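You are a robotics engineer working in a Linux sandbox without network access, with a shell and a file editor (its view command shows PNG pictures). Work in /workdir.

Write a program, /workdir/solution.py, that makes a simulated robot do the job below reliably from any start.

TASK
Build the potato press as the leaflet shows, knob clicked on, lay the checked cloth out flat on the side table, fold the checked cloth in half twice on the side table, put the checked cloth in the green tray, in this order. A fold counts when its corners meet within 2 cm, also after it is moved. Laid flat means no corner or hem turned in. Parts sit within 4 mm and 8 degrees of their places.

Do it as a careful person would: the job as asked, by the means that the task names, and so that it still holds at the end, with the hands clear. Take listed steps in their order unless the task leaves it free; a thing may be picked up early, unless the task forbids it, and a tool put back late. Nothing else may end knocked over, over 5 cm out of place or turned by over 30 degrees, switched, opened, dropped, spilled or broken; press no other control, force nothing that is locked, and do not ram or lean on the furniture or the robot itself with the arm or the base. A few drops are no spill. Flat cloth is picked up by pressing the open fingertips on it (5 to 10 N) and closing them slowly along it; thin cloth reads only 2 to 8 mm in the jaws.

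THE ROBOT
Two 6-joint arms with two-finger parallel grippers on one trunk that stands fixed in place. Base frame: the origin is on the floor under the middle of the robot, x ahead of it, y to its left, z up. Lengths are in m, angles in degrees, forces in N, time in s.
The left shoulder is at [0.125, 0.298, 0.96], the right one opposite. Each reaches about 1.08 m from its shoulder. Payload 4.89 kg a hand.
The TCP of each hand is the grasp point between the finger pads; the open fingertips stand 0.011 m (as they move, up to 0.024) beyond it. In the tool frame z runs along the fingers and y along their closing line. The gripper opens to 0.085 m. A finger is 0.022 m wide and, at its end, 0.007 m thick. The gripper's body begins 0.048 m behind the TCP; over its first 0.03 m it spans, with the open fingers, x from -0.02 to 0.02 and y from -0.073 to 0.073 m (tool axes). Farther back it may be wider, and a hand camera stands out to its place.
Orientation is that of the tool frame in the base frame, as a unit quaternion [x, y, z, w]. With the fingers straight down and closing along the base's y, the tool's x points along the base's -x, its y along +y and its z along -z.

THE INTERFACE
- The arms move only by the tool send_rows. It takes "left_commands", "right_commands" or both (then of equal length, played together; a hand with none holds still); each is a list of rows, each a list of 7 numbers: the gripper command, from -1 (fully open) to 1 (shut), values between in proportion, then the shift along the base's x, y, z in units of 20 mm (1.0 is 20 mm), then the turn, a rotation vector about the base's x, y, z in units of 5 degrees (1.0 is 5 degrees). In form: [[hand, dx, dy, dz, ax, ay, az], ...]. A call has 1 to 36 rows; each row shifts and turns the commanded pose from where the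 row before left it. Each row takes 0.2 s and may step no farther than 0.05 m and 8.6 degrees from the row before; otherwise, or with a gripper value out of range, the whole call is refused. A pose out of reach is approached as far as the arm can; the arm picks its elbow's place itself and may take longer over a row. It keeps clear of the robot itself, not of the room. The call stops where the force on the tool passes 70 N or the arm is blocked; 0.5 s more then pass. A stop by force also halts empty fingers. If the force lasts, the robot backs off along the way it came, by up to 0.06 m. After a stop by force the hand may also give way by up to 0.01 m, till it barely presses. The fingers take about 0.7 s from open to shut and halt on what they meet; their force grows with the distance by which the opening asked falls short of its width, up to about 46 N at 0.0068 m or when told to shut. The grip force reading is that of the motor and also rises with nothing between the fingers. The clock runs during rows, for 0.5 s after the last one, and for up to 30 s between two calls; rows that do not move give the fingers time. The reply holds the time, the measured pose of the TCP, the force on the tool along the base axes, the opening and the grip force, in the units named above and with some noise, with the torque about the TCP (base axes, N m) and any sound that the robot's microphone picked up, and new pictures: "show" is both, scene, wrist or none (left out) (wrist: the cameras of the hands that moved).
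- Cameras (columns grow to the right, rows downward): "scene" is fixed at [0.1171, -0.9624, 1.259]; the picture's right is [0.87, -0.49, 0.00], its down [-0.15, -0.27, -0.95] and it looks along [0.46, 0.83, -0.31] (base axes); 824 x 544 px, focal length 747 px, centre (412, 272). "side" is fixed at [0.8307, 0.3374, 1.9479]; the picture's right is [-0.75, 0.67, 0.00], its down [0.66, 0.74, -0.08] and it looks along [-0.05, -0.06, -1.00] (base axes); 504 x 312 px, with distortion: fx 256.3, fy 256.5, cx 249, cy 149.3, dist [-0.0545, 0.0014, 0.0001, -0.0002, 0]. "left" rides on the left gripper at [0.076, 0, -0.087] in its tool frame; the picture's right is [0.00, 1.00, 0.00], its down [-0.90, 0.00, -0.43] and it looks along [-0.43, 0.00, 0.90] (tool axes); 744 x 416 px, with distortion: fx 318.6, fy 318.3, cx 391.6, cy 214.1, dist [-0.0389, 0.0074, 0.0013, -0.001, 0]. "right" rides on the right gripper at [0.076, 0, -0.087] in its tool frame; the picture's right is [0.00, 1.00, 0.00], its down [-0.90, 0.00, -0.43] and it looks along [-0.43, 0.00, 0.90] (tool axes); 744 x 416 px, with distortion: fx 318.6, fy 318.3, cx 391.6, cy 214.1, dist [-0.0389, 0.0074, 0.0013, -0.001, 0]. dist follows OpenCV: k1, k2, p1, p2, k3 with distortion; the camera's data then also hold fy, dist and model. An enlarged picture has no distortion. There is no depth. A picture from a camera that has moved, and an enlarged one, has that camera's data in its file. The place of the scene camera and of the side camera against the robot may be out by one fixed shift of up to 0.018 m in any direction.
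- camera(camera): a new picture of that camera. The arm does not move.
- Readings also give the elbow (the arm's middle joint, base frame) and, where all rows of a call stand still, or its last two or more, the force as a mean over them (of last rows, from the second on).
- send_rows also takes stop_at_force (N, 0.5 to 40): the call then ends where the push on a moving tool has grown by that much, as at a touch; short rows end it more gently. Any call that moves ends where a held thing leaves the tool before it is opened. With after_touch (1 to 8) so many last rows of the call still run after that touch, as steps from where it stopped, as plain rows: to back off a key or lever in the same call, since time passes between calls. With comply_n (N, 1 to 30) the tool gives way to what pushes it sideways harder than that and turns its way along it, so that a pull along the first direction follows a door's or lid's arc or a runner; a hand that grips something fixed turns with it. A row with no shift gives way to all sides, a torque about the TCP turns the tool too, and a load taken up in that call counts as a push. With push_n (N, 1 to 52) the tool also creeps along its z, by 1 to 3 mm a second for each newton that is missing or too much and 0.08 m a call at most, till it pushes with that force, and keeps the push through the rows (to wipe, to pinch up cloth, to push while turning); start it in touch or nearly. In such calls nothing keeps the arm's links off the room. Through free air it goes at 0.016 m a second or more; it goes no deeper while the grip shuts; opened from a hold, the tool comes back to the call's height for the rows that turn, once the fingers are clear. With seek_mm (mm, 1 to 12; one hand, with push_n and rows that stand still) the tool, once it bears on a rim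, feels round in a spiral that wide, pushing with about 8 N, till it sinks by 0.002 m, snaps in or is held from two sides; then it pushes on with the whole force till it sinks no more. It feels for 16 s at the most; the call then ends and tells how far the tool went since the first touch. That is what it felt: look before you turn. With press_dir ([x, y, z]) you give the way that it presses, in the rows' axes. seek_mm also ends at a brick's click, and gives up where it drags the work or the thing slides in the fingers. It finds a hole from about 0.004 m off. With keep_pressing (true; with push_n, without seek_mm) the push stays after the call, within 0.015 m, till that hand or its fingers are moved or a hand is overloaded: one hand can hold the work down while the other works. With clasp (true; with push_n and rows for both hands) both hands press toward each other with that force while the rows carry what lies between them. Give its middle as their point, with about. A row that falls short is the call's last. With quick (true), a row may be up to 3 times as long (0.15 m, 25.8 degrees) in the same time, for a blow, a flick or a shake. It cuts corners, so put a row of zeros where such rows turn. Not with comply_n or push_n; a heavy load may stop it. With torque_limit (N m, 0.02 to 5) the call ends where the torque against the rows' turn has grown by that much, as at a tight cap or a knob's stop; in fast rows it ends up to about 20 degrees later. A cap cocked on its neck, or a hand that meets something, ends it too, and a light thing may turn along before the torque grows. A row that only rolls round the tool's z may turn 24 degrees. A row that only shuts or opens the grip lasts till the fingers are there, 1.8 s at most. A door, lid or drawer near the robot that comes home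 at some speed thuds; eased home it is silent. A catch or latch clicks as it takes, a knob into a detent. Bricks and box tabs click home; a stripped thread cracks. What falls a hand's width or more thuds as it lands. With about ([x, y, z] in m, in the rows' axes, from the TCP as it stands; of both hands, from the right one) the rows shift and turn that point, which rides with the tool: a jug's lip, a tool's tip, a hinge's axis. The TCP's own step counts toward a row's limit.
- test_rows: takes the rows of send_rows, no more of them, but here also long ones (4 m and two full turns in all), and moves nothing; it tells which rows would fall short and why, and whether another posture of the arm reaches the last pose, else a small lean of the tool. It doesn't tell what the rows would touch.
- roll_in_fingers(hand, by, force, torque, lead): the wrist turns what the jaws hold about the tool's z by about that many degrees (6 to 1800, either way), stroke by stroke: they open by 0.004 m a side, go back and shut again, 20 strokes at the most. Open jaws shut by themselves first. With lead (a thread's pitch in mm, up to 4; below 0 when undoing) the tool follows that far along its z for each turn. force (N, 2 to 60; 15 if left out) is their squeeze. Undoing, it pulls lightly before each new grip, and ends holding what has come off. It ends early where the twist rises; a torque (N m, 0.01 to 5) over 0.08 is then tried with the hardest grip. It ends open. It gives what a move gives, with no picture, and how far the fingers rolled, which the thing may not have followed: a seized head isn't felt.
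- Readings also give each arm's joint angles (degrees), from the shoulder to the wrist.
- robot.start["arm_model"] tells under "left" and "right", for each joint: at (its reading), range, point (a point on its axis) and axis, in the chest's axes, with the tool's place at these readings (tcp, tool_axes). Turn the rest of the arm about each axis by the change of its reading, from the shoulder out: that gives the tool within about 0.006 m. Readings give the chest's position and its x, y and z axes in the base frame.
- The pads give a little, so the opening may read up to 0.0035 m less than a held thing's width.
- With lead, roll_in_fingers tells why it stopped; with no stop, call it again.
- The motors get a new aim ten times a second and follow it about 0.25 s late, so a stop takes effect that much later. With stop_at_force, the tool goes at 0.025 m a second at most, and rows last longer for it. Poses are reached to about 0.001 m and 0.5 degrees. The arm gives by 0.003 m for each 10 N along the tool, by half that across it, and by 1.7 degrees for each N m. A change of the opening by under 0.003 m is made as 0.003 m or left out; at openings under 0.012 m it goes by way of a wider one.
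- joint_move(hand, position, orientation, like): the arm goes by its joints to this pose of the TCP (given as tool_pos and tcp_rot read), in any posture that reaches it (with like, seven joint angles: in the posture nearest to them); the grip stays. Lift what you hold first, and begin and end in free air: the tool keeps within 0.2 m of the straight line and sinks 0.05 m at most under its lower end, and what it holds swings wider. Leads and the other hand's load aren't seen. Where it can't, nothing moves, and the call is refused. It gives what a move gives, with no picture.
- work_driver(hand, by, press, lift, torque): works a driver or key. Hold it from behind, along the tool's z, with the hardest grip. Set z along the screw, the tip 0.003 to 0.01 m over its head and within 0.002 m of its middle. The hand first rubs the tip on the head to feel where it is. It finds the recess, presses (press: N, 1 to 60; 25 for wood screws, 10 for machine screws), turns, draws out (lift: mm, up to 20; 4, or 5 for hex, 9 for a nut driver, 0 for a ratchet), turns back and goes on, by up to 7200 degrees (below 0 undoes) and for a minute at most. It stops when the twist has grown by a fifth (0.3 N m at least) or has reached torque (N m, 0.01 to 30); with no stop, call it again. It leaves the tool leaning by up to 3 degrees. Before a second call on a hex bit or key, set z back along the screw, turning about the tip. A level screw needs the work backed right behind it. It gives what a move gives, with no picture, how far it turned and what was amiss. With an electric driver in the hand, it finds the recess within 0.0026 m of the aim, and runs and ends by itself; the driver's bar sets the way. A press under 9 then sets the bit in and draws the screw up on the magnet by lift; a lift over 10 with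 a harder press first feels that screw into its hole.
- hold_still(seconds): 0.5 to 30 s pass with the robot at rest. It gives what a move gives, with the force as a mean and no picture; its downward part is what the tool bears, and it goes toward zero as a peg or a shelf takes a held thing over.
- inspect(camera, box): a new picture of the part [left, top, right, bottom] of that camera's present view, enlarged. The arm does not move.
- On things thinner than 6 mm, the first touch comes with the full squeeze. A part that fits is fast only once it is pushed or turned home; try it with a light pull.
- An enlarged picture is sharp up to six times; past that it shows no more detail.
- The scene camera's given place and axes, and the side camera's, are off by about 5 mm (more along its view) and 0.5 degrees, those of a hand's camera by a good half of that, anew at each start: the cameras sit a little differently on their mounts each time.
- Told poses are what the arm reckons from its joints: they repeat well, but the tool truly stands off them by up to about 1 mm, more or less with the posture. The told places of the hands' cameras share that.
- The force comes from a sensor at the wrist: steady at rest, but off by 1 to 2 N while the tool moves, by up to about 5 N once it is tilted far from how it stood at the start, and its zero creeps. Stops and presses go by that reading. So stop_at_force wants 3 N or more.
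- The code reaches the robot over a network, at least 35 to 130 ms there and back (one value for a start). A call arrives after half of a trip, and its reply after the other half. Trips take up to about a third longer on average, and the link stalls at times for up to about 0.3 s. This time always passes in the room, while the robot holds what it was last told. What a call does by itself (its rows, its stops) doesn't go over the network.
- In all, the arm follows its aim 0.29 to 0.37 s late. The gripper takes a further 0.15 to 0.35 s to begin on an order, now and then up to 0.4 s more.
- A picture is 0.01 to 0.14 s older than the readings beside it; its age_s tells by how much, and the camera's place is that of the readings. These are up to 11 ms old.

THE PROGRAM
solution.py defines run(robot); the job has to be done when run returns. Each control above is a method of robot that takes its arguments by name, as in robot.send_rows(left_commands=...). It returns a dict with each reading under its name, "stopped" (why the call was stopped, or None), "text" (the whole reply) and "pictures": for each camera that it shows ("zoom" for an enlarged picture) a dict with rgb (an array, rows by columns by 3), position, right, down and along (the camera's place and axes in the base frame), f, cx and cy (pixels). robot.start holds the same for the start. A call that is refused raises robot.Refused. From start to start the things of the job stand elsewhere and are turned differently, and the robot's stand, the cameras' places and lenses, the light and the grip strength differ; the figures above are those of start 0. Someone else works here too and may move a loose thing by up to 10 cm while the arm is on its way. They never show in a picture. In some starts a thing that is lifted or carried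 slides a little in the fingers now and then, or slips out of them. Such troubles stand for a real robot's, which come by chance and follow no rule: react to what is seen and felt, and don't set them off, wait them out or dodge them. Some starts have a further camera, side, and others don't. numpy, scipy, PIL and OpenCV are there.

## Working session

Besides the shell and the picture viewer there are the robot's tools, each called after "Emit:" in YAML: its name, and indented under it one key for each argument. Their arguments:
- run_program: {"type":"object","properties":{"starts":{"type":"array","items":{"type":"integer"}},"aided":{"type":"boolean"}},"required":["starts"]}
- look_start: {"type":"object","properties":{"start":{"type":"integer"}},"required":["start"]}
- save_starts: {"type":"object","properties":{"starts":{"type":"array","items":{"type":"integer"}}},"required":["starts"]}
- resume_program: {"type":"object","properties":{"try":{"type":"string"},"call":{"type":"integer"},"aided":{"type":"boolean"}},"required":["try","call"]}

Start 0 reads:
clock: 0.0
left_tool_pos: [0.524, 0.5132, 1.105]
left_tcp_rot: [0.0, 1.0, -0.001, -0.001]
left_force: [0.0, 0.0, 0.0]
left_torque: [0.0, 0.0, 0.0]
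left_grip_width: 0.0853
left_grip_force: 0.1
left_joint angles: [-27.9, -4.9, 0.0, 100.2, 95.2, 90.0, -27.9]
left_elbow: [0.0309, 0.397, 1.383]
right_tool_pos: [0.4733, -0.0313, 1.1002]
right_tcp_rot: [0.001, 1.0, 0.0, 0.0]
right_force: [0.0, 0.0, 0.0]
right_torque: [0.0, 0.0, 0.0]
right_grip_width: 0.0853
right_grip_force: 0.1
right_joint angles: [29.6, 8.3, 0.0, 87.3, 95.6, 90.0, 29.7]
right_elbow: [0.1098, -0.3839, 1.381]
chest position: [-0.0001, -0.0002, 0.9602]
chest axes: [[1.0, -0.0004, 0.0], [0.0004, 1.0, 0.0], [0.0, 0.0, 1.0]]
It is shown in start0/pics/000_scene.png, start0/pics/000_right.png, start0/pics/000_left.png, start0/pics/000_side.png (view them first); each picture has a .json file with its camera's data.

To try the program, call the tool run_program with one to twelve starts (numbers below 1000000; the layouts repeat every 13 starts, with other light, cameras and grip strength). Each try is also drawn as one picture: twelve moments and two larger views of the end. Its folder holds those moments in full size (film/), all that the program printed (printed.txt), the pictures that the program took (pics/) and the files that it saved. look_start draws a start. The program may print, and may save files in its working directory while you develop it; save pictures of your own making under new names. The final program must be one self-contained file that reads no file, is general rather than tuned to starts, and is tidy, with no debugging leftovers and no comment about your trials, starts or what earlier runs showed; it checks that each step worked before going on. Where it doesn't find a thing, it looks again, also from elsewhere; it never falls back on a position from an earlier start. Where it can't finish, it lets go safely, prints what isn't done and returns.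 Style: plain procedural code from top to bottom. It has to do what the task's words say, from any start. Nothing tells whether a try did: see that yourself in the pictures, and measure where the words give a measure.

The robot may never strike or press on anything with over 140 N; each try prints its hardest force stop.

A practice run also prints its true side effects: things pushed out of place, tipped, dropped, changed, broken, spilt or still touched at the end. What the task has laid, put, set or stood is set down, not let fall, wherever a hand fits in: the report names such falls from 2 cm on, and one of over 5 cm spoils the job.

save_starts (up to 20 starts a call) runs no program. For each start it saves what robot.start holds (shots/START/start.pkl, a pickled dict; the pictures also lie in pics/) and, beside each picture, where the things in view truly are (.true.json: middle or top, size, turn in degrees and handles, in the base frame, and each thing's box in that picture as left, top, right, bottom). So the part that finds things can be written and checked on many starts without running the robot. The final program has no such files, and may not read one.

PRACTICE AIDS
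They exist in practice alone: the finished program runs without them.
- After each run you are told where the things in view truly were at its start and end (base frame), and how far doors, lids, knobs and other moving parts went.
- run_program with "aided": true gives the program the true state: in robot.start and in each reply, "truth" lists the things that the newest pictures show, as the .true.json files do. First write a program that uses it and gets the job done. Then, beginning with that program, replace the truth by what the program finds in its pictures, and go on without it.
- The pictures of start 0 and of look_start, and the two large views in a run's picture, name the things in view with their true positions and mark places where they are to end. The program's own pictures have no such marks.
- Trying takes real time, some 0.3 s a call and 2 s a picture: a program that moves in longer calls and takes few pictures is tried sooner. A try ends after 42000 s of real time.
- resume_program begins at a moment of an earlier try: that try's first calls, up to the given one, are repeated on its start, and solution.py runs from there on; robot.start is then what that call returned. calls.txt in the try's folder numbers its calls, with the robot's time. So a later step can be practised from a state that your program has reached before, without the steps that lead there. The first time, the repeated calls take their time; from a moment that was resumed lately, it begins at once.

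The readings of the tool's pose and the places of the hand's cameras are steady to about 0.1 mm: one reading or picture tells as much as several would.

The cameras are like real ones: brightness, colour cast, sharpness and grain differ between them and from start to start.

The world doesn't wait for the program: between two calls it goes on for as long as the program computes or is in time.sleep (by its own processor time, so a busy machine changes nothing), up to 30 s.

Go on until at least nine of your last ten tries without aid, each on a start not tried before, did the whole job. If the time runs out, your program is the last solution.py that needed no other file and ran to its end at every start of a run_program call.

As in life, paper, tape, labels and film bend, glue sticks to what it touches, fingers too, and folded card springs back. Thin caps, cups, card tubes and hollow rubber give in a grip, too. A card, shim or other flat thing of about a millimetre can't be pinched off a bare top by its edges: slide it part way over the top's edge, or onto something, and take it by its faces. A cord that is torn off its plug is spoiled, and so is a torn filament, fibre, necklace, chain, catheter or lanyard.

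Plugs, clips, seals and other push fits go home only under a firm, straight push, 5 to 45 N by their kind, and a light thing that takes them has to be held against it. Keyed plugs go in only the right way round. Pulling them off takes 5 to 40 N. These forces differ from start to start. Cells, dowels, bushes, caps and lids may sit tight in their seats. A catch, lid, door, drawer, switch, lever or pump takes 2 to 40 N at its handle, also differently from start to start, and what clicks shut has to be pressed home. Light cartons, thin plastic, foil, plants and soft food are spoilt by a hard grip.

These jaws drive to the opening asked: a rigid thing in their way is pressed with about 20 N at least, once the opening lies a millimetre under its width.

```bash
cd /workdir; ls -laR . | head -50; cat start0/pics/*.json; nproc; free -g; python3 -V; pip list 2>/dev/null
```

```text
.:
total 16
drwxr-xr-x  4 agent agent 4096 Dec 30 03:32 .
drwxr-xr-x 22 root  root  4096 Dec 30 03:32 ..
drwxr-xr-x  2 agent agent 4096 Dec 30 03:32 pics
drwxr-xr-x  3 agent agent 4096 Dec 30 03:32 start0

./pics:
total 8
drwxr-xr-x 2 agent agent 4096 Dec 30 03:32 .
drwxr-xr-x 4 agent agent 4096 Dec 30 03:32 ..

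./start0:
total 12
drwxr-xr-x 3 agent agent 4096 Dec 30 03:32 .
drwxr-xr-x 4 agent agent 4096 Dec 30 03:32 ..
drwxr-xr-x 2 agent agent 4096 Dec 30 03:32 pics

./start0/pics:
total 1508
drwxr-xr-x 2 agent agent   4096 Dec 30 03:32 .
drwxr-xr-x 3 agent agent   4096 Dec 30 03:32 ..
-rw-r--r-- 1 agent agent    275 Jan  1  1970 000_left.json
-rw-r--r-- 1 agent agent 339652 Jan  1  1970 000_left.png
-rw-r--r-- 1 agent agent    274 Jan  1  1970 000_right.json
-rw-r--r-- 1 agent agent 428243 Jan  1  1970 000_right.png
-rw-r--r-- 1 agent agent    198 Jan  1  1970 000_scene.json
-rw-r--r-- 1 agent agent 539797 Jan  1  1970 000_scene.png
-rw-r--r-- 1 agent agent    276 Jan  1  1970 000_side.json
-rw-r--r-- 1 agent agent 206159 Jan  1  1970 000_side.png
{"position": [0.4483, 0.5134, 1.1914], "right": [-0.0005, 1.0, -0.0006], "down": [0.9033, 0.0008, 0.4289], "along": [0.4289, -0.0004, -0.9033], "f": 318.6, "cx": 391.6, "cy": 214.1, "fy": 318.3, "dist": [-0.0389, 0.0074, 0.0013, -0.001, 0], "model": "radial", "age_s": 0.104}{"position": [0.3969, -0.0304, 1.1877], "right": [0.0002, 1.0, 0.0006], "down": [0.9028, -0.0005, 0.4301], "along": [0.4302, 0.0005, -0.9028], "f": 318.6, "cx": 391.6, "cy": 214.1, "fy": 318.3, "dist": [-0.0389, 0.0074, 0.0013, -0.001, 0], "model": "radial", "age_s": 0.109}{"position": [0.1171, -0.9624, 1.259], "right": [0.8729, -0.4879, 0.0], "down": [-0.1505, -0.2692, -0.9513], "along": [0.4641, 0.8304, -0.3084], "f": 747.3, "cx": 412.0, "cy": 272.0, "age_s": 0.098}{"position": [0.8307, 0.3374, 1.9479], "right": [-0.7462, 0.6657, 0.0], "down": [0.6635, 0.7438, -0.081], "along": [-0.0539, -0.0604, -0.9967], "f": 256.3, "cx": 249.0, "cy": 149.3, "fy": 256.5, "dist": [-0.0545, 0.0014, 0.0001, -0.0002, 0], "model": "radial", "age_s": 0.086}2
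               total        used        free      shared  buff/cache   available
Mem:               3           0           3           0           0           3
Swap:              0           0           0
Python 3.13.15
```

View /workdir/start0/pics/000_scene.png

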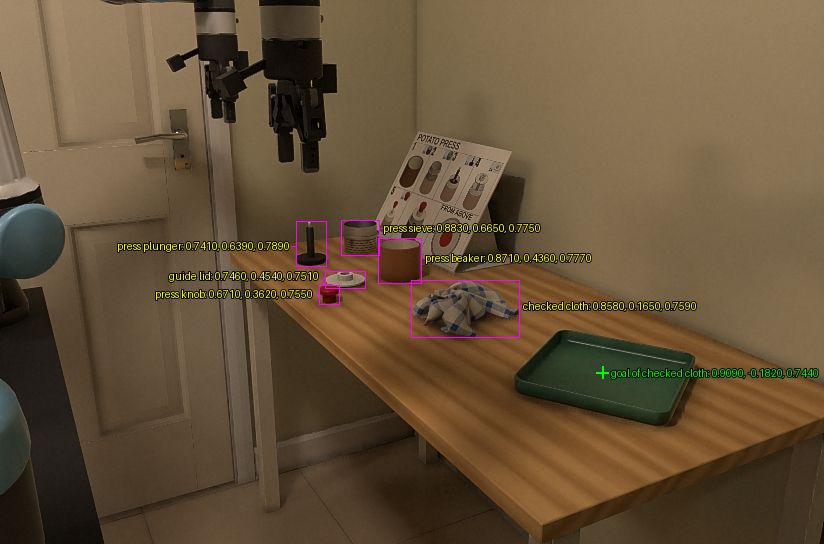

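View /workdir/start0/pics/000_right.png

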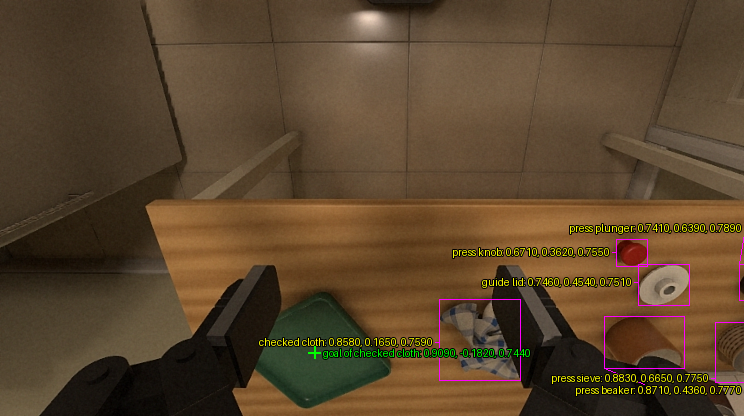

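View /workdir/start0/pics/000_left.png

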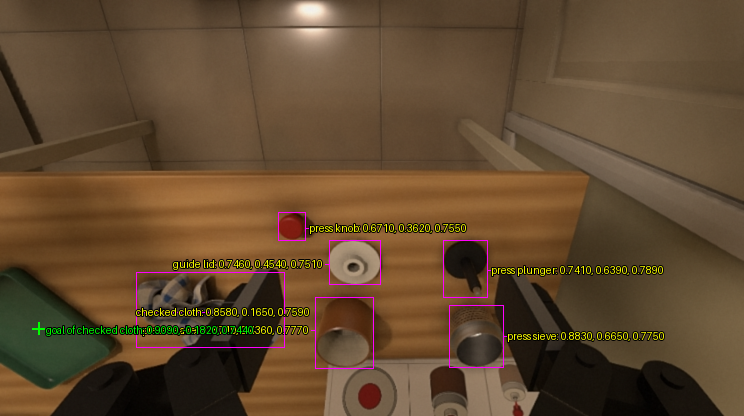

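View /workdir/start0/pics/000_side.png

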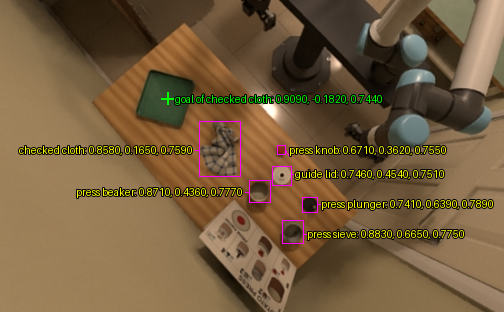

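Emit:
save_starts:
  starts: [0,1,2,3,4,5,6,7,8,9,10,11,12]

```text
shots/0: start.pkl, pics/000_scene.true.json, pics/000_right.true.json, pics/000_left.true.json, pics/000_side.true.json
shots/1: start.pkl, pics/000_scene.true.json, pics/000_right.true.json, pics/000_left.true.json, pics/000_side.true.json
shots/2: start.pkl, pics/000_scene.true.json, pics/000_right.true.json, pics/000_left.true.json, pics/000_side.true.json
shots/3: start.pkl, pics/000_scene.true.json, pics/000_right.true.json, pics/000_left.true.json, pics/000_side.true.json
shots/4: start.pkl, pics/000_scene.true.json, pics/000_right.true.json, pics/000_left.true.json, pics/000_side.true.json
shots/5: start.pkl, pics/000_scene.true.json, pics/000_right.true.json, pics/000_left.true.json, pics/000_side.true.json
shots/6: start.pkl, pics/000_scene.true.json, pics/000_right.true.json, pics/000_left.true.json, pics/000_side.true.json
shots/7: start.pkl, pics/000_scene.true.json, pics/000_right.true.json, pics/000_left.true.json, pics/000_side.true.json
shots/8: start.pkl, pics/000_scene.true.json, pics/000_right.true.json, pics/000_left.true.json, pics/000_side.true.json
shots/9: start.pkl, pics/000_scene.true.json, pics/000_right.true.json, pics/000_left.true.json, pics/000_side.true.json
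shots/10: start.pkl, pics/000_scene.true.json, pics/000_right.true.json, pics/000_left.true.json, pics/000_side.true.json
shots/11: start.pkl, pics/000_scene.true.json, pics/000_right.true.json, pics/000_left.true.json, pics/000_side.true.json
shots/12: start.pkl, pics/000_scene.true.json, pics/000_right.true.json, pics/000_left.true.json, pics/000_side.true.json
```

```bash
cd /workdir; ls -R shots/0; cat shots/0/pics/000_scene.true.json; echo; cat shots/0/pics/000_side.true.json; python3 -c "
import pickle,numpy as np
s=pickle.load(open('shots/0/start.pkl','rb'))
for k,v in s.items():
    if k=='pictures':
        for c,p in v.items(): print(c,{a:(b.shape if a=='rgb' else b) for a,b in p.items()})
    else: print(k,v)
import cv2,scipy,PIL; print(cv2.__version__,scipy.__version__,np.__version__,PIL.__version__)
"; python3 -c "import matplotlib" ; python3 -c "import torch"; python3 -c "import sklearn"; which gcc g++ cc clang
```

```text
shots/0:
pics
start.pkl

shots/0/pics:
000_left.json
000_left.png
000_left.true.json
000_right.json
000_right.png
000_right.true.json
000_scene.json
000_scene.png
000_scene.true.json
000_side.json
000_side.png
000_side.true.json
{"time_s": 0.0, "things": [{"name": "press beaker", "centre": [0.871, 0.436, 0.777], "size": [0.094, 0.094, 0.075], "yaw": 27.0, "tilt": 0, "foot_top_z": [0.74, 0.815], "box": [378, 238, 421, 283]}, {"name": "press sieve", "centre": [0.883, 0.665, 0.775], "size": [0.094, 0.094, 0.07], "yaw": -50.0, "tilt": 0, "foot_top_z": [0.74, 0.81], "box": [341, 220, 379, 255]}, {"name": "press plunger", "centre": [0.741, 0.639, 0.789], "size": [0.072, 0.072, 0.098], "yaw": 76.0, "tilt": 0, "foot_top_z": [0.74, 0.838], "box": [296, 221, 326, 266]}, {"name": "guide lid", "centre": [0.746, 0.454, 0.751], "size": [0.089, 0.089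, 0.022], "yaw": -90.0, "tilt": 0, "foot_top_z": [0.74, 0.762], "box": [325, 271, 365, 288]}, {"name": "press knob", "centre": [0.671, 0.362, 0.755], "size": [0.04, 0.04, 0.03], "yaw": -75.0, "tilt": 0, "foot_top_z": [0.74, 0.77], "box": [319, 285, 339, 304]}, {"name": "checked cloth", "centre": [0.858, 0.165, 0.759], "corners": [[0.822, 0.059, 0.741], [0.966, 0.123, 0.747], [0.897, 0.312, 0.741], [0.773, 0.204, 0.749]], "top_z": 0.803, "own_corners": [[0.773, 0.204, 0.749], [0.833, 0.106, 0.741], [0.955, 0.112, 0.741], [0.897, 0.312, 0.741]], "lies_open": 0.28, "box": [411, 280, 519, 337]}, {"name": "side table", "top": [0.895, 0.2, 0.74], "size": [1.23, 0.59], "yaw": -90.0}, {"name": "cloth tray", "top": [0.909, -0.182, 0.744], "size": [0.222, 0.222], "yaw": -58.0}]}
{"time_s": 0.0, "things": [{"name": "press beaker", "centre": [0.871, 0.436, 0.777], "size": [0.094, 0.094, 0.075], "yaw": 27.0, "tilt": 0, "foot_top_z": [0.74, 0.815], "box": [249, 180, 270, 202]}, {"name": "press sieve", "centre": [0.883, 0.665, 0.775], "size": [0.094, 0.094, 0.07], "yaw": -50.0, "tilt": 0, "foot_top_z": [0.74, 0.81], "box": [282, 220, 303, 243]}, {"name": "press plunger", "centre": [0.741, 0.639, 0.789], "size": [0.072, 0.072, 0.098], "yaw": 76.0, "tilt": 0, "foot_top_z": [0.74, 0.838], "box": [302, 197, 317, 212]}, {"name": "guide lid", "centre": [0.746, 0.454, 0.751], "size": [0.089, 0.089, 0.022], "yaw": -90.0, "tilt": 0, "foot_top_z": [0.74, 0.762], "box": [272, 166, 291, 185]}, {"name": "press knob", "centre": [0.671, 0.362, 0.755], "size": [0.04, 0.04, 0.03], "yaw": -75.0, "tilt": 0, "foot_top_z": [0.74, 0.77], "box": [277, 145, 285, 154]}, {"name": "checked cloth", "centre": [0.858, 0.165, 0.759], "corners": [[0.822, 0.059, 0.741], [0.966, 0.123, 0.747], [0.897, 0.312, 0.741], [0.773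, 0.204, 0.749]], "top_z": 0.803, "own_corners": [[0.773, 0.204, 0.749], [0.833, 0.106, 0.741], [0.955, 0.112, 0.741], [0.897, 0.312, 0.741]], "lies_open": 0.28, "box": [199, 121, 240, 176]}, {"name": "side table", "top": [0.895, 0.2, 0.74], "size": [1.23, 0.59], "yaw": -90.0}, {"name": "cloth tray", "top": [0.909, -0.182, 0.744], "size": [0.222, 0.222], "yaw": -58.0}]}stopped None
text clock: 0.0
left_tool_pos: [0.524, 0.5132, 1.105]
left_tcp_rot: [0.0, 1.0, -0.001, -0.001]
left_force: [0.0, 0.0, 0.0]
left_torque: [0.0, 0.0, 0.0]
left_grip_width: 0.0853
left_grip_force: 0.1
left_joint angles: [-27.9, -4.9, 0.0, 100.2, 95.2, 90.0, -27.9]
left_elbow: [0.0309, 0.397, 1.383]
right_tool_pos: [0.4733, -0.0313, 1.1002]
right_tcp_rot: [0.001, 1.0, 0.0, 0.0]
right_force: [0.0, 0.0, 0.0]
right_torque: [0.0, 0.0, 0.0]
right_grip_width: 0.0853
right_grip_force: 0.1
right_joint angles: [29.6, 8.3, 0.0, 87.3, 95.6, 90.0, 29.7]
right_elbow: [0.1098, -0.3839, 1.381]
chest position: [-0.0001, -0.0002, 0.9602]
chest axes: [[1.0, -0.0004, 0.0], [0.0004, 1.0, 0.0], [0.0, 0.0, 1.0]]
clock 0.0
left_tool_pos [0.524, 0.5132, 1.105]
left_tcp_rot [0.0, 1.0, -0.001, -0.001]
left_force [0.0, 0.0, 0.0]
left_torque [0.0, 0.0, 0.0]
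left_grip_width 0.0853
left_grip_force 0.1
left_joint angles [-27.9, -4.9, 0.0, 100.2, 95.2, 90.0, -27.9]
left_elbow [0.0309, 0.397, 1.383]
right_tool_pos [0.4733, -0.0313, 1.1002]
right_tcp_rot [0.001, 1.0, 0.0, 0.0]
right_force [0.0, 0.0, 0.0]
right_torque [0.0, 0.0, 0.0]
right_grip_width 0.0853
right_grip_force 0.1
right_joint angles [29.6, 8.3, 0.0, 87.3, 95.6, 90.0, 29.7]
right_elbow [0.1098, -0.3839, 1.381]
chest position [-0.0001, -0.0002, 0.9602]
chest axes [[1.0, -0.0004, 0.0], [0.0004, 1.0, 0.0], [0.0, 0.0, 1.0]]
scene {'position': array([ 0.1171, -0.9624,  1.259 ]), 'right': array([ 0.8729, -0.4879,  0.    ]), 'down': array([-0.1505, -0.2692, -0.9513]), 'along': array([ 0.4641,  0.8304, -0.3084]), 'f': 747.3, 'cx': 412.0, 'cy': 272.0, 'age_s': 0.098, 'rgb': (544, 824, 3)}
right {'position': array([ 0.3969, -0.0304,  1.1877]), 'right': array([2.e-04, 1.e+00, 6.e-04]), 'down': array([ 9.028e-01, -5.000e-04,  4.301e-01]), 'along': array([ 4.302e-01,  5.000e-04, -9.028e-01]), 'f': 318.6, 'cx': 391.6, 'cy': 214.1, 'fy': 318.3, 'dist': array([-0.0389,  0.0074,  0.0013, -0.001 ,  0.    ]), 'model': 'radial', 'age_s': 0.109, 'rgb': (416, 744, 3)}
left {'position': array([0.4483, 0.5134, 1.1914]), 'right': array([-5.e-04,  1.e+00, -6.e-04]), 'down': array([9.033e-01, 8.000e-04, 4.289e-01]), 'along': array([ 4.289e-01, -4.000e-04, -9.033e-01]), 'f': 318.6, 'cx': 391.6, 'cy': 214.1, 'fy': 318.3, 'dist': array([-0.0389,  0.0074,  0.0013, -0.001 ,  0.    ]), 'model': 'radial', 'age_s': 0.104, 'rgb': (416, 744, 3)}
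side {'position': array([0.8307, 0.3374, 1.9479]), 'right': array([-0.7462,  0.6657,  0.    ]), 'down': array([ 0.6635,  0.7438, -0.081 ]), 'along': array([-0.0539, -0.0604, -0.9967]), 'f': 256.3, 'cx': 249.0, 'cy': 149.3, 'fy': 256.5, 'dist': array([-0.0545,  0.0014,  0.0001, -0.0002,  0.    ]), 'model': 'radial', 'age_s': 0.086, 'rgb': (312, 504, 3)}
arm_model {'left': {'at': [-27.86, -4.92, 0.0, 100.21, 95.22, 89.97, -27.87], 'range': [[-170.0, 170.0], [-95.0, 112.0], [0.0, 0.0], [2.0, 164.0], [-66.0, 273.0], [-170.0, 170.0], [-175.0, 175.0]], 'point': [[0.06, 0.42, 0.0], [0.1245, 0.298, 0.0], [0.1245, 0.298, 0.0], [0.0311, 0.3968, 0.4234], [0.3761, 0.5792, 0.3872], [0.4355, 0.4669, 0.3872], [0.5238, 0.5136, 0.2871]], 'axis': [[0.0, 0.0, -1.0], [-0.4674, 0.8841, 0.0], [0.0, 0.0, 0.0], [-0.4674, 0.8841, 0.0], [0.4674, -0.8841, 0.0], [0.8841, 0.4674, -0.0014], [0.001, 0.0012, 1.0]], 'slides': [False, False, False, False, False, False, False], 'tcp': [0.5237, 0.5134, 0.1451], 'tool_axes': [[-1.0, 0.0001, 0.001], [0.0001, 1.0, -0.0012], [-0.001, -0.0012, -1.0]]}, 'right': {'at': [29.62, 8.3, 0.0, 87.31, 95.64, 90.01, 29.65], 'range': [[-170.0, 170.0], [-95.0, 112.0], [0.0, 0.0], [2.0, 164.0], [-66.0, 273.0], [-170.0, 170.0], [-175.0, 175.0]], 'point': [[0.06, -0.42, 0.0], [-0.0082, -0.3, 0.0], [-0.0082, -0.3, 0.0], [0.1099, -0.3836, 0.4205], [0.449, -0.1907, 0.3822], [0.3863, -0.0803, 0.3822], [0.4732, -0.0309, 0.2823]], 'axis': [[0.0, 0.0, 1.0], [-0.4943, 0.8693, 0.0], [0.0, 0.0, 0.0], [-0.4943, 0.8693, 0.0], [0.4943, -0.8693, 0.0], [-0.8693, -0.4943, -0.0005], [0.0004, 0.0001, -1.0]], 'slides': [False, False, False, False, False, False, False], 'tcp': [0.4733, -0.0309, 0.1402], 'tool_axes': [[-1.0, 0.0005, -0.0004], [0.0005, 1.0, 0.0001], [0.0004, 0.0001, -1.0]]}}
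4.12.0 1.16.1 2.3.5 12.3.0Traceback (most recent call last):
  File "<string>", line 1, in <module>
    import matplotlib
ModuleNotFoundError: No module named 'matplotlib'
Traceback (most recent call last):
  File "<string>", line 1, in <module>
    import torch
ModuleNotFoundError: No module named 'torch'
Traceback (most recent call last):
  File "<string>", line 1, in <module>
    import sklearn
ModuleNotFoundError: No module named 'sklearn'
which: no gcc in (/usr/local/sbin:/usr/local/bin:/usr/sbin:/usr/bin:/sbin:/bin)
which: no g++ in (/usr/local/sbin:/usr/local/bin:/usr/sbin:/usr/bin:/sbin:/bin)
which: no cc in (/usr/local/sbin:/usr/local/bin:/usr/sbin:/usr/bin:/sbin:/bin)
which: no clang in (/usr/local/sbin:/usr/local/bin:/usr/sbin:/usr/bin:/sbin:/bin)
```

```bash
cd /workdir; python3 -c "
import pickle,numpy as np,json,glob,cv2
for i in range(13):
    s=pickle.load(open(f'shots/{i}/start.pkl','rb'))
    print('---',i,s['left_tool_pos'],s['right_tool_pos'],s['chest position'],s['left_tcp_rot'],s['right_tcp_rot'],{c:(p['rgb'].shape[:2],round(p['f'])) for c,p in s['pictures'].items()}, s['pictures']['scene']['position'], s['pictures'].get('side',{}).get('position'))
    T={}
    for f in glob.glob(f'shots/{i}/pics/*.true.json'):
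        for t in json.load(open(f))['things']: T[t['name']]=t
    for n,t in T.items():
        t.pop('box',None);t.pop('name');print('  ',n,t)
ims=[cv2.resize(cv2.imread(f'shots/{i}/pics/000_scene.png'),(618,408)) for i in range(1,13)]
cv2.imwrite('m.png',np.vstack([np.hstack(ims[k*3:k*3+3]) for k in range(4)]))
"
```

```text
--- 0 [0.524, 0.5132, 1.105] [0.4733, -0.0313, 1.1002] [-0.0001, -0.0002, 0.9602] [0.0, 1.0, -0.001, -0.001] [0.001, 1.0, 0.0, 0.0] {'scene': ((544, 824), 747), 'right': ((416, 744), 319), 'left': ((416, 744), 319), 'side': ((312, 504), 256)} [ 0.1171 -0.9624  1.259 ] [0.8307 0.3374 1.9479]
   press beaker {'centre': [0.871, 0.436, 0.777], 'size': [0.094, 0.094, 0.075], 'yaw': 27.0, 'tilt': 0, 'foot_top_z': [0.74, 0.815]}
   press sieve {'centre': [0.883, 0.665, 0.775], 'size': [0.094, 0.094, 0.07], 'yaw': -50.0, 'tilt': 0, 'foot_top_z': [0.74, 0.81]}
   press plunger {'centre': [0.741, 0.639, 0.789], 'size': [0.072, 0.072, 0.098], 'yaw': 76.0, 'tilt': 0, 'foot_top_z': [0.74, 0.838]}
   guide lid {'centre': [0.746, 0.454, 0.751], 'size': [0.089, 0.089, 0.022], 'yaw': -90.0, 'tilt': 0, 'foot_top_z': [0.74, 0.762]}
   press knob {'centre': [0.671, 0.362, 0.755], 'size': [0.04, 0.04, 0.03], 'yaw': -75.0, 'tilt': 0, 'foot_top_z': [0.74, 0.77]}
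   checked cloth {'centre': [0.858, 0.165, 0.759], 'corners': [[0.822, 0.059, 0.741], [0.966, 0.123, 0.747], [0.897, 0.312, 0.741], [0.773, 0.204, 0.749]], 'top_z': 0.803, 'own_corners': [[0.773, 0.204, 0.749], [0.833, 0.106, 0.741], [0.955, 0.112, 0.741], [0.897, 0.312, 0.741]], 'lies_open': 0.28}
   side table {'top': [0.895, 0.2, 0.74], 'size': [1.23, 0.59], 'yaw': -90.0}
   cloth tray {'top': [0.909, -0.182, 0.744], 'size': [0.222, 0.222], 'yaw': -58.0}
--- 1 [0.4756, 0.4799, 1.0261] [0.5608, 0.0151, 1.0063] [-0.0001, -0.0, 0.96] [-0.001, 1.0, 0.0, 0.0] [0.0, 1.0, 0.0, 0.0] {'scene': ((544, 824), 747), 'right': ((416, 744), 319), 'left': ((416, 744), 319), 'side': ((312, 504), 412)} [ 0.2128 -0.6296  1.1095] [0.2301 0.2964 2.1927]
   press beaker {'centre': [0.867, 0.509, 0.777], 'size': [0.094, 0.094, 0.075], 'yaw': 35.0, 'tilt': 0, 'foot_top_z': [0.74, 0.815]}
   press sieve {'centre': [0.884, 0.685, 0.775], 'size': [0.094, 0.094, 0.07], 'yaw': -173.0, 'tilt': 0, 'foot_top_z': [0.74, 0.81]}
   press plunger {'centre': [0.764, 0.662, 0.789], 'size': [0.072, 0.072, 0.098], 'yaw': 48.0, 'tilt': 0, 'foot_top_z': [0.74, 0.838]}
   guide lid {'centre': [0.738, 0.516, 0.751], 'size': [0.089, 0.089, 0.022], 'yaw': -85.0, 'tilt': 0, 'foot_top_z': [0.74, 0.762]}
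   press knob {'centre': [0.851, 0.386, 0.755], 'size': [0.04, 0.04, 0.03], 'yaw': 57.0, 'tilt': 0, 'foot_top_z': [0.74, 0.77]}
   checked cloth {'centre': [0.905, 0.208, 0.76], 'corners': [[0.865, 0.117, 0.759], [1.022, 0.206, 0.752], [0.984, 0.364, 0.747], [0.807, 0.223, 0.75]], 'top_z': 0.808, 'own_corners': [[0.807, 0.223, 0.75], [0.872, 0.165, 0.741], [0.994, 0.139, 0.741], [0.984, 0.364, 0.747]], 'lies_open': 0.32}
   cloth tray {'top': [0.868, -0.178, 0.744], 'size': [0.222, 0.222], 'yaw': -65.0}
   green tray {'centre': [0.868, -0.178, 0.752], 'size': [0.23, 0.23, 0.025], 'yaw': -65.0, 'tilt': 0, 'foot_top_z': [0.74, 0.765]}
--- 2 [0.5928, 0.5134, 1.09] [0.5593, -0.0337, 1.031] [0.0002, -0.0, 0.9601] [0.0, 1.0, 0.0, 0.0] [0.001, 1.0, 0.0, 0.0] {'scene': ((544, 824), 747), 'right': ((416, 744), 319), 'left': ((416, 744), 319), 'side': ((312, 504), 256)} [ 0.0877 -0.9291  1.1183] [0.8515 0.4648 1.9102]
   press beaker {'centre': [0.781, 0.367, 0.777], 'size': [0.094, 0.094, 0.075], 'yaw': -83.0, 'tilt': 0, 'foot_top_z': [0.74, 0.815]}
   press sieve {'centre': [0.876, 0.505, 0.775], 'size': [0.094, 0.094, 0.07], 'yaw': -29.0, 'tilt': 0, 'foot_top_z': [0.74, 0.81]}
   press plunger {'centre': [0.739, 0.72, 0.789], 'size': [0.072, 0.072, 0.098], 'yaw': -128.0, 'tilt': 0, 'foot_top_z': [0.74, 0.838]}
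   guide lid {'centre': [0.718, 0.555, 0.751], 'size': [0.089, 0.089, 0.022], 'yaw': -119.0, 'tilt': 0, 'foot_top_z': [0.74, 0.762]}
   press knob {'centre': [0.642, 0.39, 0.755], 'size': [0.04, 0.04, 0.03], 'yaw': -62.0, 'tilt': 0, 'foot_top_z': [0.74, 0.77]}
   checked cloth {'centre': [0.922, 0.186, 0.76], 'corners': [[0.895, 0.081, 0.754], [1.037, 0.235, 0.749], [0.974, 0.35, 0.741], [0.834, 0.181, 0.741]], 'top_z': 0.809, 'own_corners': [[0.837, 0.208, 0.761], [0.894, 0.136, 0.741], [1.01, 0.121, 0.741], [0.974, 0.35, 0.741]], 'lies_open': 0.29}
   side table {'top': [0.895, 0.2, 0.74], 'size': [1.23, 0.59], 'yaw': -90.0}
   cloth tray {'top': [0.865, -0.165, 0.744], 'size': [0.222, 0.222], 'yaw': -71.0}
   green tray {'centre': [0.865, -0.165, 0.752], 'size': [0.23, 0.23, 0.025], 'yaw': -71.0, 'tilt': 0, 'foot_top_z': [0.74, 0.765]}
--- 3 [0.3761, 0.476, 1.0518] [0.5609, 0.0018, 1.0377] [-0.0, -0.0002, 0.9598] [0.001, 1.0, 0.0, 0.0] [0.001, 1.0, 0.001, 0.0] {'scene': ((544, 824), 747), 'right': ((416, 744), 319), 'left': ((416, 744), 319), 'side': ((312, 504), 339)} [ 0.019  -0.4654  1.2188] [0.4406 0.1039 1.9112]
   press beaker {'centre': [0.817, 0.53, 0.777], 'size': [0.094, 0.094, 0.075], 'yaw': 169.0, 'tilt': 0, 'foot_top_z': [0.74, 0.815]}
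   press sieve {'centre': [0.876, 0.699, 0.775], 'size': [0.094, 0.094, 0.07], 'yaw': 37.0, 'tilt': 0, 'foot_top_z': [0.74, 0.81]}
   press plunger {'centre': [0.726, 0.694, 0.789], 'size': [0.072, 0.072, 0.098], 'yaw': 96.0, 'tilt': 0, 'foot_top_z': [0.74, 0.838]}
   guide lid {'centre': [0.646, 0.539, 0.751], 'size': [0.089, 0.089, 0.022], 'yaw': -51.0, 'tilt': 0, 'foot_top_z': [0.74, 0.762]}
   press knob {'centre': [0.812, 0.414, 0.755], 'size': [0.04, 0.04, 0.03], 'yaw': -63.0, 'tilt': 0, 'foot_top_z': [0.74, 0.77]}
   checked cloth {'centre': [0.887, 0.206, 0.762], 'corners': [[0.811, 0.132, 0.767], [0.96, 0.128, 0.741], [0.965, 0.355, 0.762], [0.796, 0.22, 0.749]], 'top_z': 0.812, 'own_corners': [[0.796, 0.22, 0.749], [0.854, 0.148, 0.741], [0.96, 0.128, 0.741], [0.965, 0.355, 0.762]], 'lies_open': 0.29}
   cloth tray {'top': [0.848, -0.153, 0.744], 'size': [0.222, 0.222], 'yaw': -117.0}
   green tray {'centre': [0.848, -0.153, 0.752], 'size': [0.23, 0.23, 0.025], 'yaw': -117.0, 'tilt': 0, 'foot_top_z': [0.74, 0.765]}
--- 4 [0.4723, 0.5636, 1.0779] [0.5591, -0.0431, 1.0144] [-0.0001, -0.0, 0.96] [0.001, 1.0, -0.001, 0.001] [0.001, 1.0, 0.001, 0.0] {'scene': ((544, 824), 705), 'right': ((416, 744), 319), 'left': ((416, 744), 319), 'side': ((312, 504), 412)} [ 1.0531 -0.626   1.0842] [0.3717 0.2666 1.8145]
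   press beaker {'centre': [0.765, 0.409, 0.777], 'size': [0.094, 0.094, 0.075], 'yaw': 36.0, 'tilt': 0, 'foot_top_z': [0.74, 0.815]}
   press sieve {'centre': [0.895, 0.638, 0.775], 'size': [0.094, 0.094, 0.07], 'yaw': -49.0, 'tilt': 0, 'foot_top_z': [0.74, 0.81]}
   press plunger {'centre': [0.773, 0.607, 0.789], 'size': [0.072, 0.072, 0.098], 'yaw': 89.0, 'tilt': 0, 'foot_top_z': [0.74, 0.838]}
   guide lid {'centre': [0.663, 0.624, 0.751], 'size': [0.089, 0.089, 0.022], 'yaw': -162.0, 'tilt': 0, 'foot_top_z': [0.74, 0.762]}
   press knob {'centre': [0.652, 0.451, 0.755], 'size': [0.04, 0.04, 0.03], 'yaw': 24.0, 'tilt': 0, 'foot_top_z': [0.74, 0.77]}
   checked cloth {'centre': [0.819, 0.182, 0.76], 'corners': [[0.753, 0.098, 0.747], [0.916, 0.113, 0.741], [0.9, 0.333, 0.741], [0.744, 0.226, 0.741]], 'top_z': 0.807, 'own_corners': [[0.744, 0.226, 0.741], [0.78, 0.135, 0.741], [0.916, 0.113, 0.741], [0.9, 0.333, 0.741]], 'lies_open': 0.31}
   side table {'top': [0.895, 0.2, 0.74], 'size': [1.23, 0.59], 'yaw': -90.0}
   cloth tray {'top': [0.889, -0.061, 0.744], 'size': [0.222, 0.222], 'yaw': -97.0}
   door lever {'centre': [0.489, 0.972, 1.021], 'handles': [[0.458, 0.894, 1.022]], 'moves': 'turns', 'axis': [0.0, -1.0, 0.0], 'pivot': [0.528, 0.952, 1.02], 'now': -0.0, 'shut_open': [0.0, 40.0]}
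   green tray {'centre': [0.889, -0.061, 0.752], 'size': [0.23, 0.23, 0.025], 'yaw': -97.0, 'tilt': 0, 'foot_top_z': [0.74, 0.765]}
--- 5 [0.5307, 0.5416, 0.9992] [0.5575, -0.0587, 1.0731] [-0.0, -0.0, 0.96] [0.001, 1.0, 0.0, 0.0] [0.001, 1.0, 0.001, 0.0] {'scene': ((544, 824), 747), 'right': ((416, 744), 319), 'left': ((416, 744), 319), 'side': ((312, 504), 402)} [-0.1149 -0.7047  1.2549] [0.4487 0.1365 1.8487]
   press beaker {'centre': [0.765, 0.416, 0.777], 'size': [0.094, 0.094, 0.075], 'yaw': -2.0, 'tilt': 0, 'foot_top_z': [0.74, 0.815]}
   press sieve {'centre': [0.872, 0.634, 0.775], 'size': [0.094, 0.094, 0.07], 'yaw': -108.0, 'tilt': 0, 'foot_top_z': [0.74, 0.81]}
   press plunger {'centre': [0.683, 0.685, 0.789], 'size': [0.072, 0.072, 0.098], 'yaw': -19.0, 'tilt': 0, 'foot_top_z': [0.74, 0.838]}
   guide lid {'centre': [0.737, 0.556, 0.751], 'size': [0.089, 0.089, 0.022], 'yaw': -87.0, 'tilt': 0, 'foot_top_z': [0.74, 0.762]}
   press knob {'centre': [0.665, 0.354, 0.755], 'size': [0.04, 0.04, 0.03], 'yaw': -13.0, 'tilt': 0, 'foot_top_z': [0.74, 0.77]}
   checked cloth {'centre': [0.857, 0.148, 0.759], 'corners': [[0.828, 0.055, 0.745], [0.964, 0.204, 0.741], [0.903, 0.309, 0.741], [0.764, 0.157, 0.75]], 'top_z': 0.807, 'own_corners': [[0.764, 0.157, 0.75], [0.812, 0.087, 0.741], [0.938, 0.07, 0.741], [0.903, 0.309, 0.741]], 'lies_open': 0.28}
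   side table {'top': [0.895, 0.2, 0.74], 'size': [1.23, 0.59], 'yaw': -90.0}
   cloth tray {'top': [0.894, -0.114, 0.744], 'size': [0.222, 0.222], 'yaw': -99.0}
--- 6 [0.4213, 0.4905, 1.0546] [0.474, 0.0149, 1.1071] [-0.0001, -0.0002, 0.9599] [0.0, 1.0, -0.001, 0.0] [0.0, 1.0, 0.0, 0.0] {'scene': ((544, 824), 744), 'right': ((416, 744), 319), 'left': ((416, 744), 319), 'side': ((312, 504), 235)} [ 0.0442 -0.4759  1.1117] [0.6424 0.0994 1.946 ]
   press beaker {'centre': [0.797, 0.457, 0.777], 'size': [0.094, 0.094, 0.075], 'yaw': -80.0, 'tilt': 0, 'foot_top_z': [0.74, 0.815]}
   press sieve {'centre': [0.877, 0.641, 0.775], 'size': [0.094, 0.094, 0.07], 'yaw': -85.0, 'tilt': 0, 'foot_top_z': [0.74, 0.81]}
   press plunger {'centre': [0.697, 0.701, 0.789], 'size': [0.072, 0.072, 0.098], 'yaw': 137.0, 'tilt': 0, 'foot_top_z': [0.74, 0.838]}
   guide lid {'centre': [0.657, 0.551, 0.751], 'size': [0.089, 0.089, 0.022], 'yaw': -46.0, 'tilt': 0, 'foot_top_z': [0.74, 0.762]}
   press knob {'centre': [0.67, 0.332, 0.755], 'size': [0.04, 0.04, 0.03], 'yaw': -8.0, 'tilt': 0, 'foot_top_z': [0.74, 0.77]}
   checked cloth {'centre': [0.827, 0.215, 0.76], 'corners': [[0.796, 0.105, 0.75], [0.935, 0.163, 0.741], [0.874, 0.351, 0.745], [0.733, 0.242, 0.746]], 'top_z': 0.805, 'own_corners': [[0.733, 0.242, 0.746], [0.798, 0.165, 0.741], [0.935, 0.163, 0.741], [0.826, 0.347, 0.741]], 'lies_open': 0.27}
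   side table {'top': [0.895, 0.25, 0.74], 'size': [1.23, 0.59], 'yaw': -90.0}
   cloth tray {'top': [0.792, -0.116, 0.744], 'size': [0.222, 0.222], 'yaw': -65.0}
--- 7 [0.4301, 0.4647, 1.0679] [0.5603, -0.0036, 1.0476] [-0.0, 0.0001, 0.9599] [0.001, 1.0, 0.0, 0.001] [0.001, 1.0, 0.001, 0.0] {'scene': ((544, 824), 747), 'right': ((416, 744), 319), 'left': ((416, 744), 319), 'side': ((312, 504), 412)} [ 0.2574 -0.5519  1.158 ] [0.5063 0.3881 1.8789]
   press beaker {'centre': [0.867, 0.447, 0.777], 'size': [0.094, 0.094, 0.075], 'yaw': -80.0, 'tilt': 0, 'foot_top_z': [0.74, 0.815]}
   press sieve {'centre': [0.904, 0.587, 0.775], 'size': [0.094, 0.094, 0.07], 'yaw': -84.0, 'tilt': 0, 'foot_top_z': [0.74, 0.81]}
   press plunger {'centre': [0.79, 0.657, 0.789], 'size': [0.072, 0.072, 0.098], 'yaw': -11.0, 'tilt': 0, 'foot_top_z': [0.74, 0.838]}
   guide lid {'centre': [0.74, 0.393, 0.751], 'size': [0.089, 0.089, 0.022], 'yaw': 11.0, 'tilt': 0, 'foot_top_z': [0.74, 0.762]}
   press knob {'centre': [0.657, 0.511, 0.755], 'size': [0.04, 0.04, 0.03], 'yaw': 64.0, 'tilt': 0, 'foot_top_z': [0.74, 0.77]}
   checked cloth {'centre': [0.847, 0.15, 0.765], 'corners': [[0.795, 0.067, 0.757], [0.937, 0.09, 0.753], [0.873, 0.262, 0.75], [0.778, 0.184, 0.741]], 'top_z': 0.811, 'own_corners': [[0.778, 0.184, 0.741], [0.834, 0.091, 0.741], [0.926, 0.085, 0.741], [0.846, 0.266, 0.764]], 'lies_open': 0.18}
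   cloth tray {'top': [0.826, -0.07, 0.744], 'size': [0.222, 0.222], 'yaw': -104.0}
   green tray {'centre': [0.826, -0.07, 0.752], 'size': [0.23, 0.23, 0.025], 'yaw': -104.0, 'tilt': 0, 'foot_top_z': [0.74, 0.765]}
--- 8 [0.5135, 0.5883, 1.0942] [0.5585, 0.0399, 1.0528] [0.0, -0.0001, 0.9598] [0.0, 1.0, 0.0, 0.0] [0.0, 1.0, 0.0, 0.0] {'scene': ((544, 824), 606), 'right': ((416, 744), 319), 'left': ((416, 744), 319), 'side': ((312, 504), 405)} [ 0.8264 -0.7723  1.1955] [0.5201 0.4353 1.91  ]
   press beaker {'centre': [0.9, 0.45, 0.777], 'size': [0.094, 0.094, 0.075], 'yaw': -45.0, 'tilt': 0, 'foot_top_z': [0.74, 0.815]}
   press sieve {'centre': [0.899, 0.63, 0.775], 'size': [0.094, 0.094, 0.07], 'yaw': -164.0, 'tilt': 0, 'foot_top_z': [0.74, 0.81]}
   press plunger {'centre': [0.696, 0.642, 0.789], 'size': [0.072, 0.072, 0.098], 'yaw': 173.0, 'tilt': 0, 'foot_top_z': [0.74, 0.838]}
   guide lid {'centre': [0.69, 0.422, 0.751], 'size': [0.089, 0.089, 0.022], 'yaw': 70.0, 'tilt': 0, 'foot_top_z': [0.74, 0.762]}
   press knob {'centre': [0.789, 0.468, 0.755], 'size': [0.04, 0.04, 0.03], 'yaw': 10.0, 'tilt': 0, 'foot_top_z': [0.74, 0.77]}
   checked cloth {'centre': [0.862, 0.168, 0.761], 'corners': [[0.795, 0.092, 0.752], [0.987, 0.14, 0.744], [0.964, 0.298, 0.741], [0.777, 0.213, 0.752]], 'top_z': 0.817, 'own_corners': [[0.777, 0.213, 0.752], [0.827, 0.123, 0.741], [0.923, 0.07, 0.741], [0.964, 0.298, 0.741]], 'lies_open': 0.3}
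   side table {'top': [0.895, 0.2, 0.74], 'size': [1.23, 0.59], 'yaw': -90.0}
   cloth tray {'top': [0.858, -0.165, 0.744], 'size': [0.222, 0.222], 'yaw': -116.0}
   door lever {'centre': [0.489, 0.972, 1.021], 'handles': [[0.458, 0.894, 1.022]], 'moves': 'turns', 'axis': [0.0, -1.0, 0.0], 'pivot': [0.528, 0.952, 1.02], 'now': -0.0, 'shut_open': [0.0, 40.0]}
--- 9 [0.5077, 0.4431, 1.0227] [0.5593, -0.0336, 1.0527] [-0.0001, 0.0001, 0.96] [0.001, 1.0, 0.0, 0.0] [0.001, 1.0, 0.001, 0.0] {'scene': ((544, 824), 747), 'right': ((416, 744), 319), 'left': ((416, 744), 319), 'side': ((312, 504), 323)} [-0.0307 -1.1727  1.3885] [0.9426 0.1118 1.8689]
   press beaker {'centre': [0.878, 0.494, 0.777], 'size': [0.094, 0.094, 0.075], 'yaw': -58.0, 'tilt': 0, 'foot_top_z': [0.74, 0.815]}
   press sieve {'centre': [0.882, 0.663, 0.775], 'size': [0.094, 0.094, 0.07], 'yaw': -1.0, 'tilt': 0, 'foot_top_z': [0.74, 0.81]}
   press plunger {'centre': [0.745, 0.585, 0.789], 'size': [0.072, 0.072, 0.098], 'yaw': -90.0, 'tilt': 0, 'foot_top_z': [0.74, 0.838]}
   guide lid {'centre': [0.708, 0.346, 0.751], 'size': [0.089, 0.089, 0.022], 'yaw': 179.0, 'tilt': 0, 'foot_top_z': [0.74, 0.762]}
   press knob {'centre': [0.666, 0.676, 0.755], 'size': [0.04, 0.04, 0.03], 'yaw': -113.0, 'tilt': 0, 'foot_top_z': [0.74, 0.77]}
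   checked cloth {'centre': [0.828, 0.141, 0.762], 'corners': [[0.794, 0.054, 0.757], [0.956, 0.205, 0.744], [0.908, 0.291, 0.741], [0.738, 0.175, 0.748]], 'top_z': 0.811, 'own_corners': [[0.738, 0.175, 0.748], [0.795, 0.091, 0.741], [0.908, 0.054, 0.741], [0.908, 0.291, 0.741]], 'lies_open': 0.31}
   side table {'top': [0.895, 0.2, 0.74], 'size': [1.23, 0.59], 'yaw': -90.0}
   cloth tray {'top': [0.839, -0.081, 0.744], 'size': [0.222, 0.222], 'yaw': -94.0}
   green tray {'centre': [0.839, -0.081, 0.752], 'size': [0.23, 0.23, 0.025], 'yaw': -94.0, 'tilt': 0, 'foot_top_z': [0.74, 0.765]}
--- 10 [0.5007, 0.4105, 1.043] [0.5601, -0.0078, 1.0947] [-0.0001, 0.0002, 0.96] [0.0, 1.0, 0.0, 0.0] [0.001, 1.0, 0.001, 0.0] {'scene': ((544, 824), 747), 'right': ((416, 744), 319), 'left': ((416, 744), 319), 'side': ((312, 504), 368)} [-0.0397 -0.7603  1.1372] [0.5118 0.4545 1.8536]
   press beaker {'centre': [0.886, 0.443, 0.777], 'size': [0.094, 0.094, 0.075], 'yaw': -88.0, 'tilt': 0, 'foot_top_z': [0.74, 0.815]}
   press sieve {'centre': [0.908, 0.598, 0.775], 'size': [0.094, 0.094, 0.07], 'yaw': -135.0, 'tilt': 0, 'foot_top_z': [0.74, 0.81]}
   press plunger {'centre': [0.776, 0.543, 0.789], 'size': [0.072, 0.072, 0.098], 'yaw': -99.0, 'tilt': 0, 'foot_top_z': [0.74, 0.838]}
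   guide lid {'centre': [0.714, 0.41, 0.751], 'size': [0.089, 0.089, 0.022], 'yaw': -15.0, 'tilt': 0, 'foot_top_z': [0.74, 0.762]}
   press knob {'centre': [0.66, 0.645, 0.755], 'size': [0.04, 0.04, 0.03], 'yaw': -79.0, 'tilt': 0, 'foot_top_z': [0.74, 0.77]}
   checked cloth {'centre': [0.907, 0.173, 0.76], 'corners': [[0.913, 0.064, 0.754], [1.027, 0.215, 0.745], [0.911, 0.348, 0.741], [0.822, 0.134, 0.741]], 'top_z': 0.809, 'own_corners': [[0.812, 0.186, 0.741], [0.896, 0.115, 0.741], [1.013, 0.124, 0.741], [0.911, 0.348, 0.741]], 'lies_open': 0.35}
   side table {'top': [0.895, 0.2, 0.74], 'size': [1.23, 0.59], 'yaw': -90.0}
   cloth tray {'top': [0.891, -0.086, 0.744], 'size': [0.222, 0.222], 'yaw': -99.0}
--- 11 [0.5395, 0.4664, 1.0851] [0.5606, 0.0, 1.0184] [0.0001, -0.0001, 0.96] [0.0, 1.0, 0.0, 0.0] [0.0, 1.0, 0.0, 0.001] {'scene': ((544, 824), 712), 'right': ((416, 744), 319), 'left': ((416, 744), 319), 'side': ((312, 504), 325)} [ 0.1118 -0.4954  1.1794] [0.4759 0.0599 1.8826]
   press beaker {'centre': [0.678, 0.304, 0.777], 'size': [0.094, 0.094, 0.075], 'yaw': 115.0, 'tilt': 0, 'foot_top_z': [0.74, 0.815]}
   press sieve {'centre': [0.895, 0.58, 0.775], 'size': [0.094, 0.094, 0.07], 'yaw': 109.0, 'tilt': 0, 'foot_top_z': [0.74, 0.81]}
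   press plunger {'centre': [0.684, 0.686, 0.789], 'size': [0.072, 0.072, 0.098], 'yaw': -166.0, 'tilt': 0, 'foot_top_z': [0.74, 0.838]}
   guide lid {'centre': [0.745, 0.504, 0.751], 'size': [0.089, 0.089, 0.022], 'yaw': -92.0, 'tilt': 0, 'foot_top_z': [0.74, 0.762]}
   press knob {'centre': [0.765, 0.403, 0.755], 'size': [0.04, 0.04, 0.03], 'yaw': -91.0, 'tilt': 0, 'foot_top_z': [0.74, 0.77]}
   checked cloth {'centre': [0.868, 0.136, 0.762], 'corners': [[0.846, 0.031, 0.768], [0.985, 0.182, 0.741], [0.884, 0.293, 0.741], [0.776, 0.176, 0.741]], 'top_z': 0.812, 'own_corners': [[0.776, 0.176, 0.741], [0.844, 0.078, 0.741], [0.947, 0.069, 0.741], [0.884, 0.293, 0.741]], 'lies_open': 0.3}
   side table {'top': [0.895, 0.2, 0.74], 'size': [1.23, 0.59], 'yaw': -90.0}
   cloth tray {'top': [0.838, -0.102, 0.744], 'size': [0.222, 0.222], 'yaw': -120.0}
   green tray {'centre': [0.838, -0.102, 0.752], 'size': [0.23, 0.23, 0.025], 'yaw': -120.0, 'tilt': 0, 'foot_top_z': [0.74, 0.765]}
--- 12 [0.5114, 0.501, 1.0607] [0.5583, -0.0531, 1.0271] [0.0, 0.0001, 0.96] [0.0, 1.0, 0.0, 0.0] [0.001, 1.0, 0.0, 0.001] {'scene': ((544, 824), 747), 'right': ((416, 744), 319), 'left': ((416, 744), 319), 'side': ((312, 504), 326)} [ 0.1029 -0.9004  1.1229] [0.8583 0.2743 1.9185]
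   press beaker {'centre': [0.874, 0.477, 0.777], 'size': [0.094, 0.094, 0.075], 'yaw': -55.0, 'tilt': 0, 'foot_top_z': [0.74, 0.815]}
   press sieve {'centre': [0.862, 0.625, 0.775], 'size': [0.094, 0.094, 0.07], 'yaw': -125.0, 'tilt': 0, 'foot_top_z': [0.74, 0.81]}
   press plunger {'centre': [0.718, 0.646, 0.789], 'size': [0.072, 0.072, 0.098], 'yaw': -44.0, 'tilt': 0, 'foot_top_z': [0.74, 0.838]}
   guide lid {'centre': [0.717, 0.504, 0.751], 'size': [0.089, 0.089, 0.022], 'yaw': -90.0, 'tilt': 0, 'foot_top_z': [0.74, 0.762]}
   press knob {'centre': [0.673, 0.352, 0.755], 'size': [0.04, 0.04, 0.03], 'yaw': 111.0, 'tilt': 0, 'foot_top_z': [0.74, 0.77]}
   checked cloth {'centre': [0.818, 0.135, 0.766], 'corners': [[0.746, 0.068, 0.761], [0.913, 0.059, 0.744], [0.862, 0.229, 0.741], [0.751, 0.177, 0.748]], 'top_z': 0.824, 'own_corners': [[0.751, 0.177, 0.748], [0.785, 0.082, 0.741], [0.913, 0.059, 0.744], [0.792, 0.207, 0.78]], 'lies_open': 0.19}
   side table {'top': [0.895, 0.2, 0.74], 'size': [1.23, 0.59], 'yaw': -90.0}
   cloth tray {'top': [0.925, -0.111, 0.744], 'size': [0.222, 0.222], 'yaw': -69.0}
```

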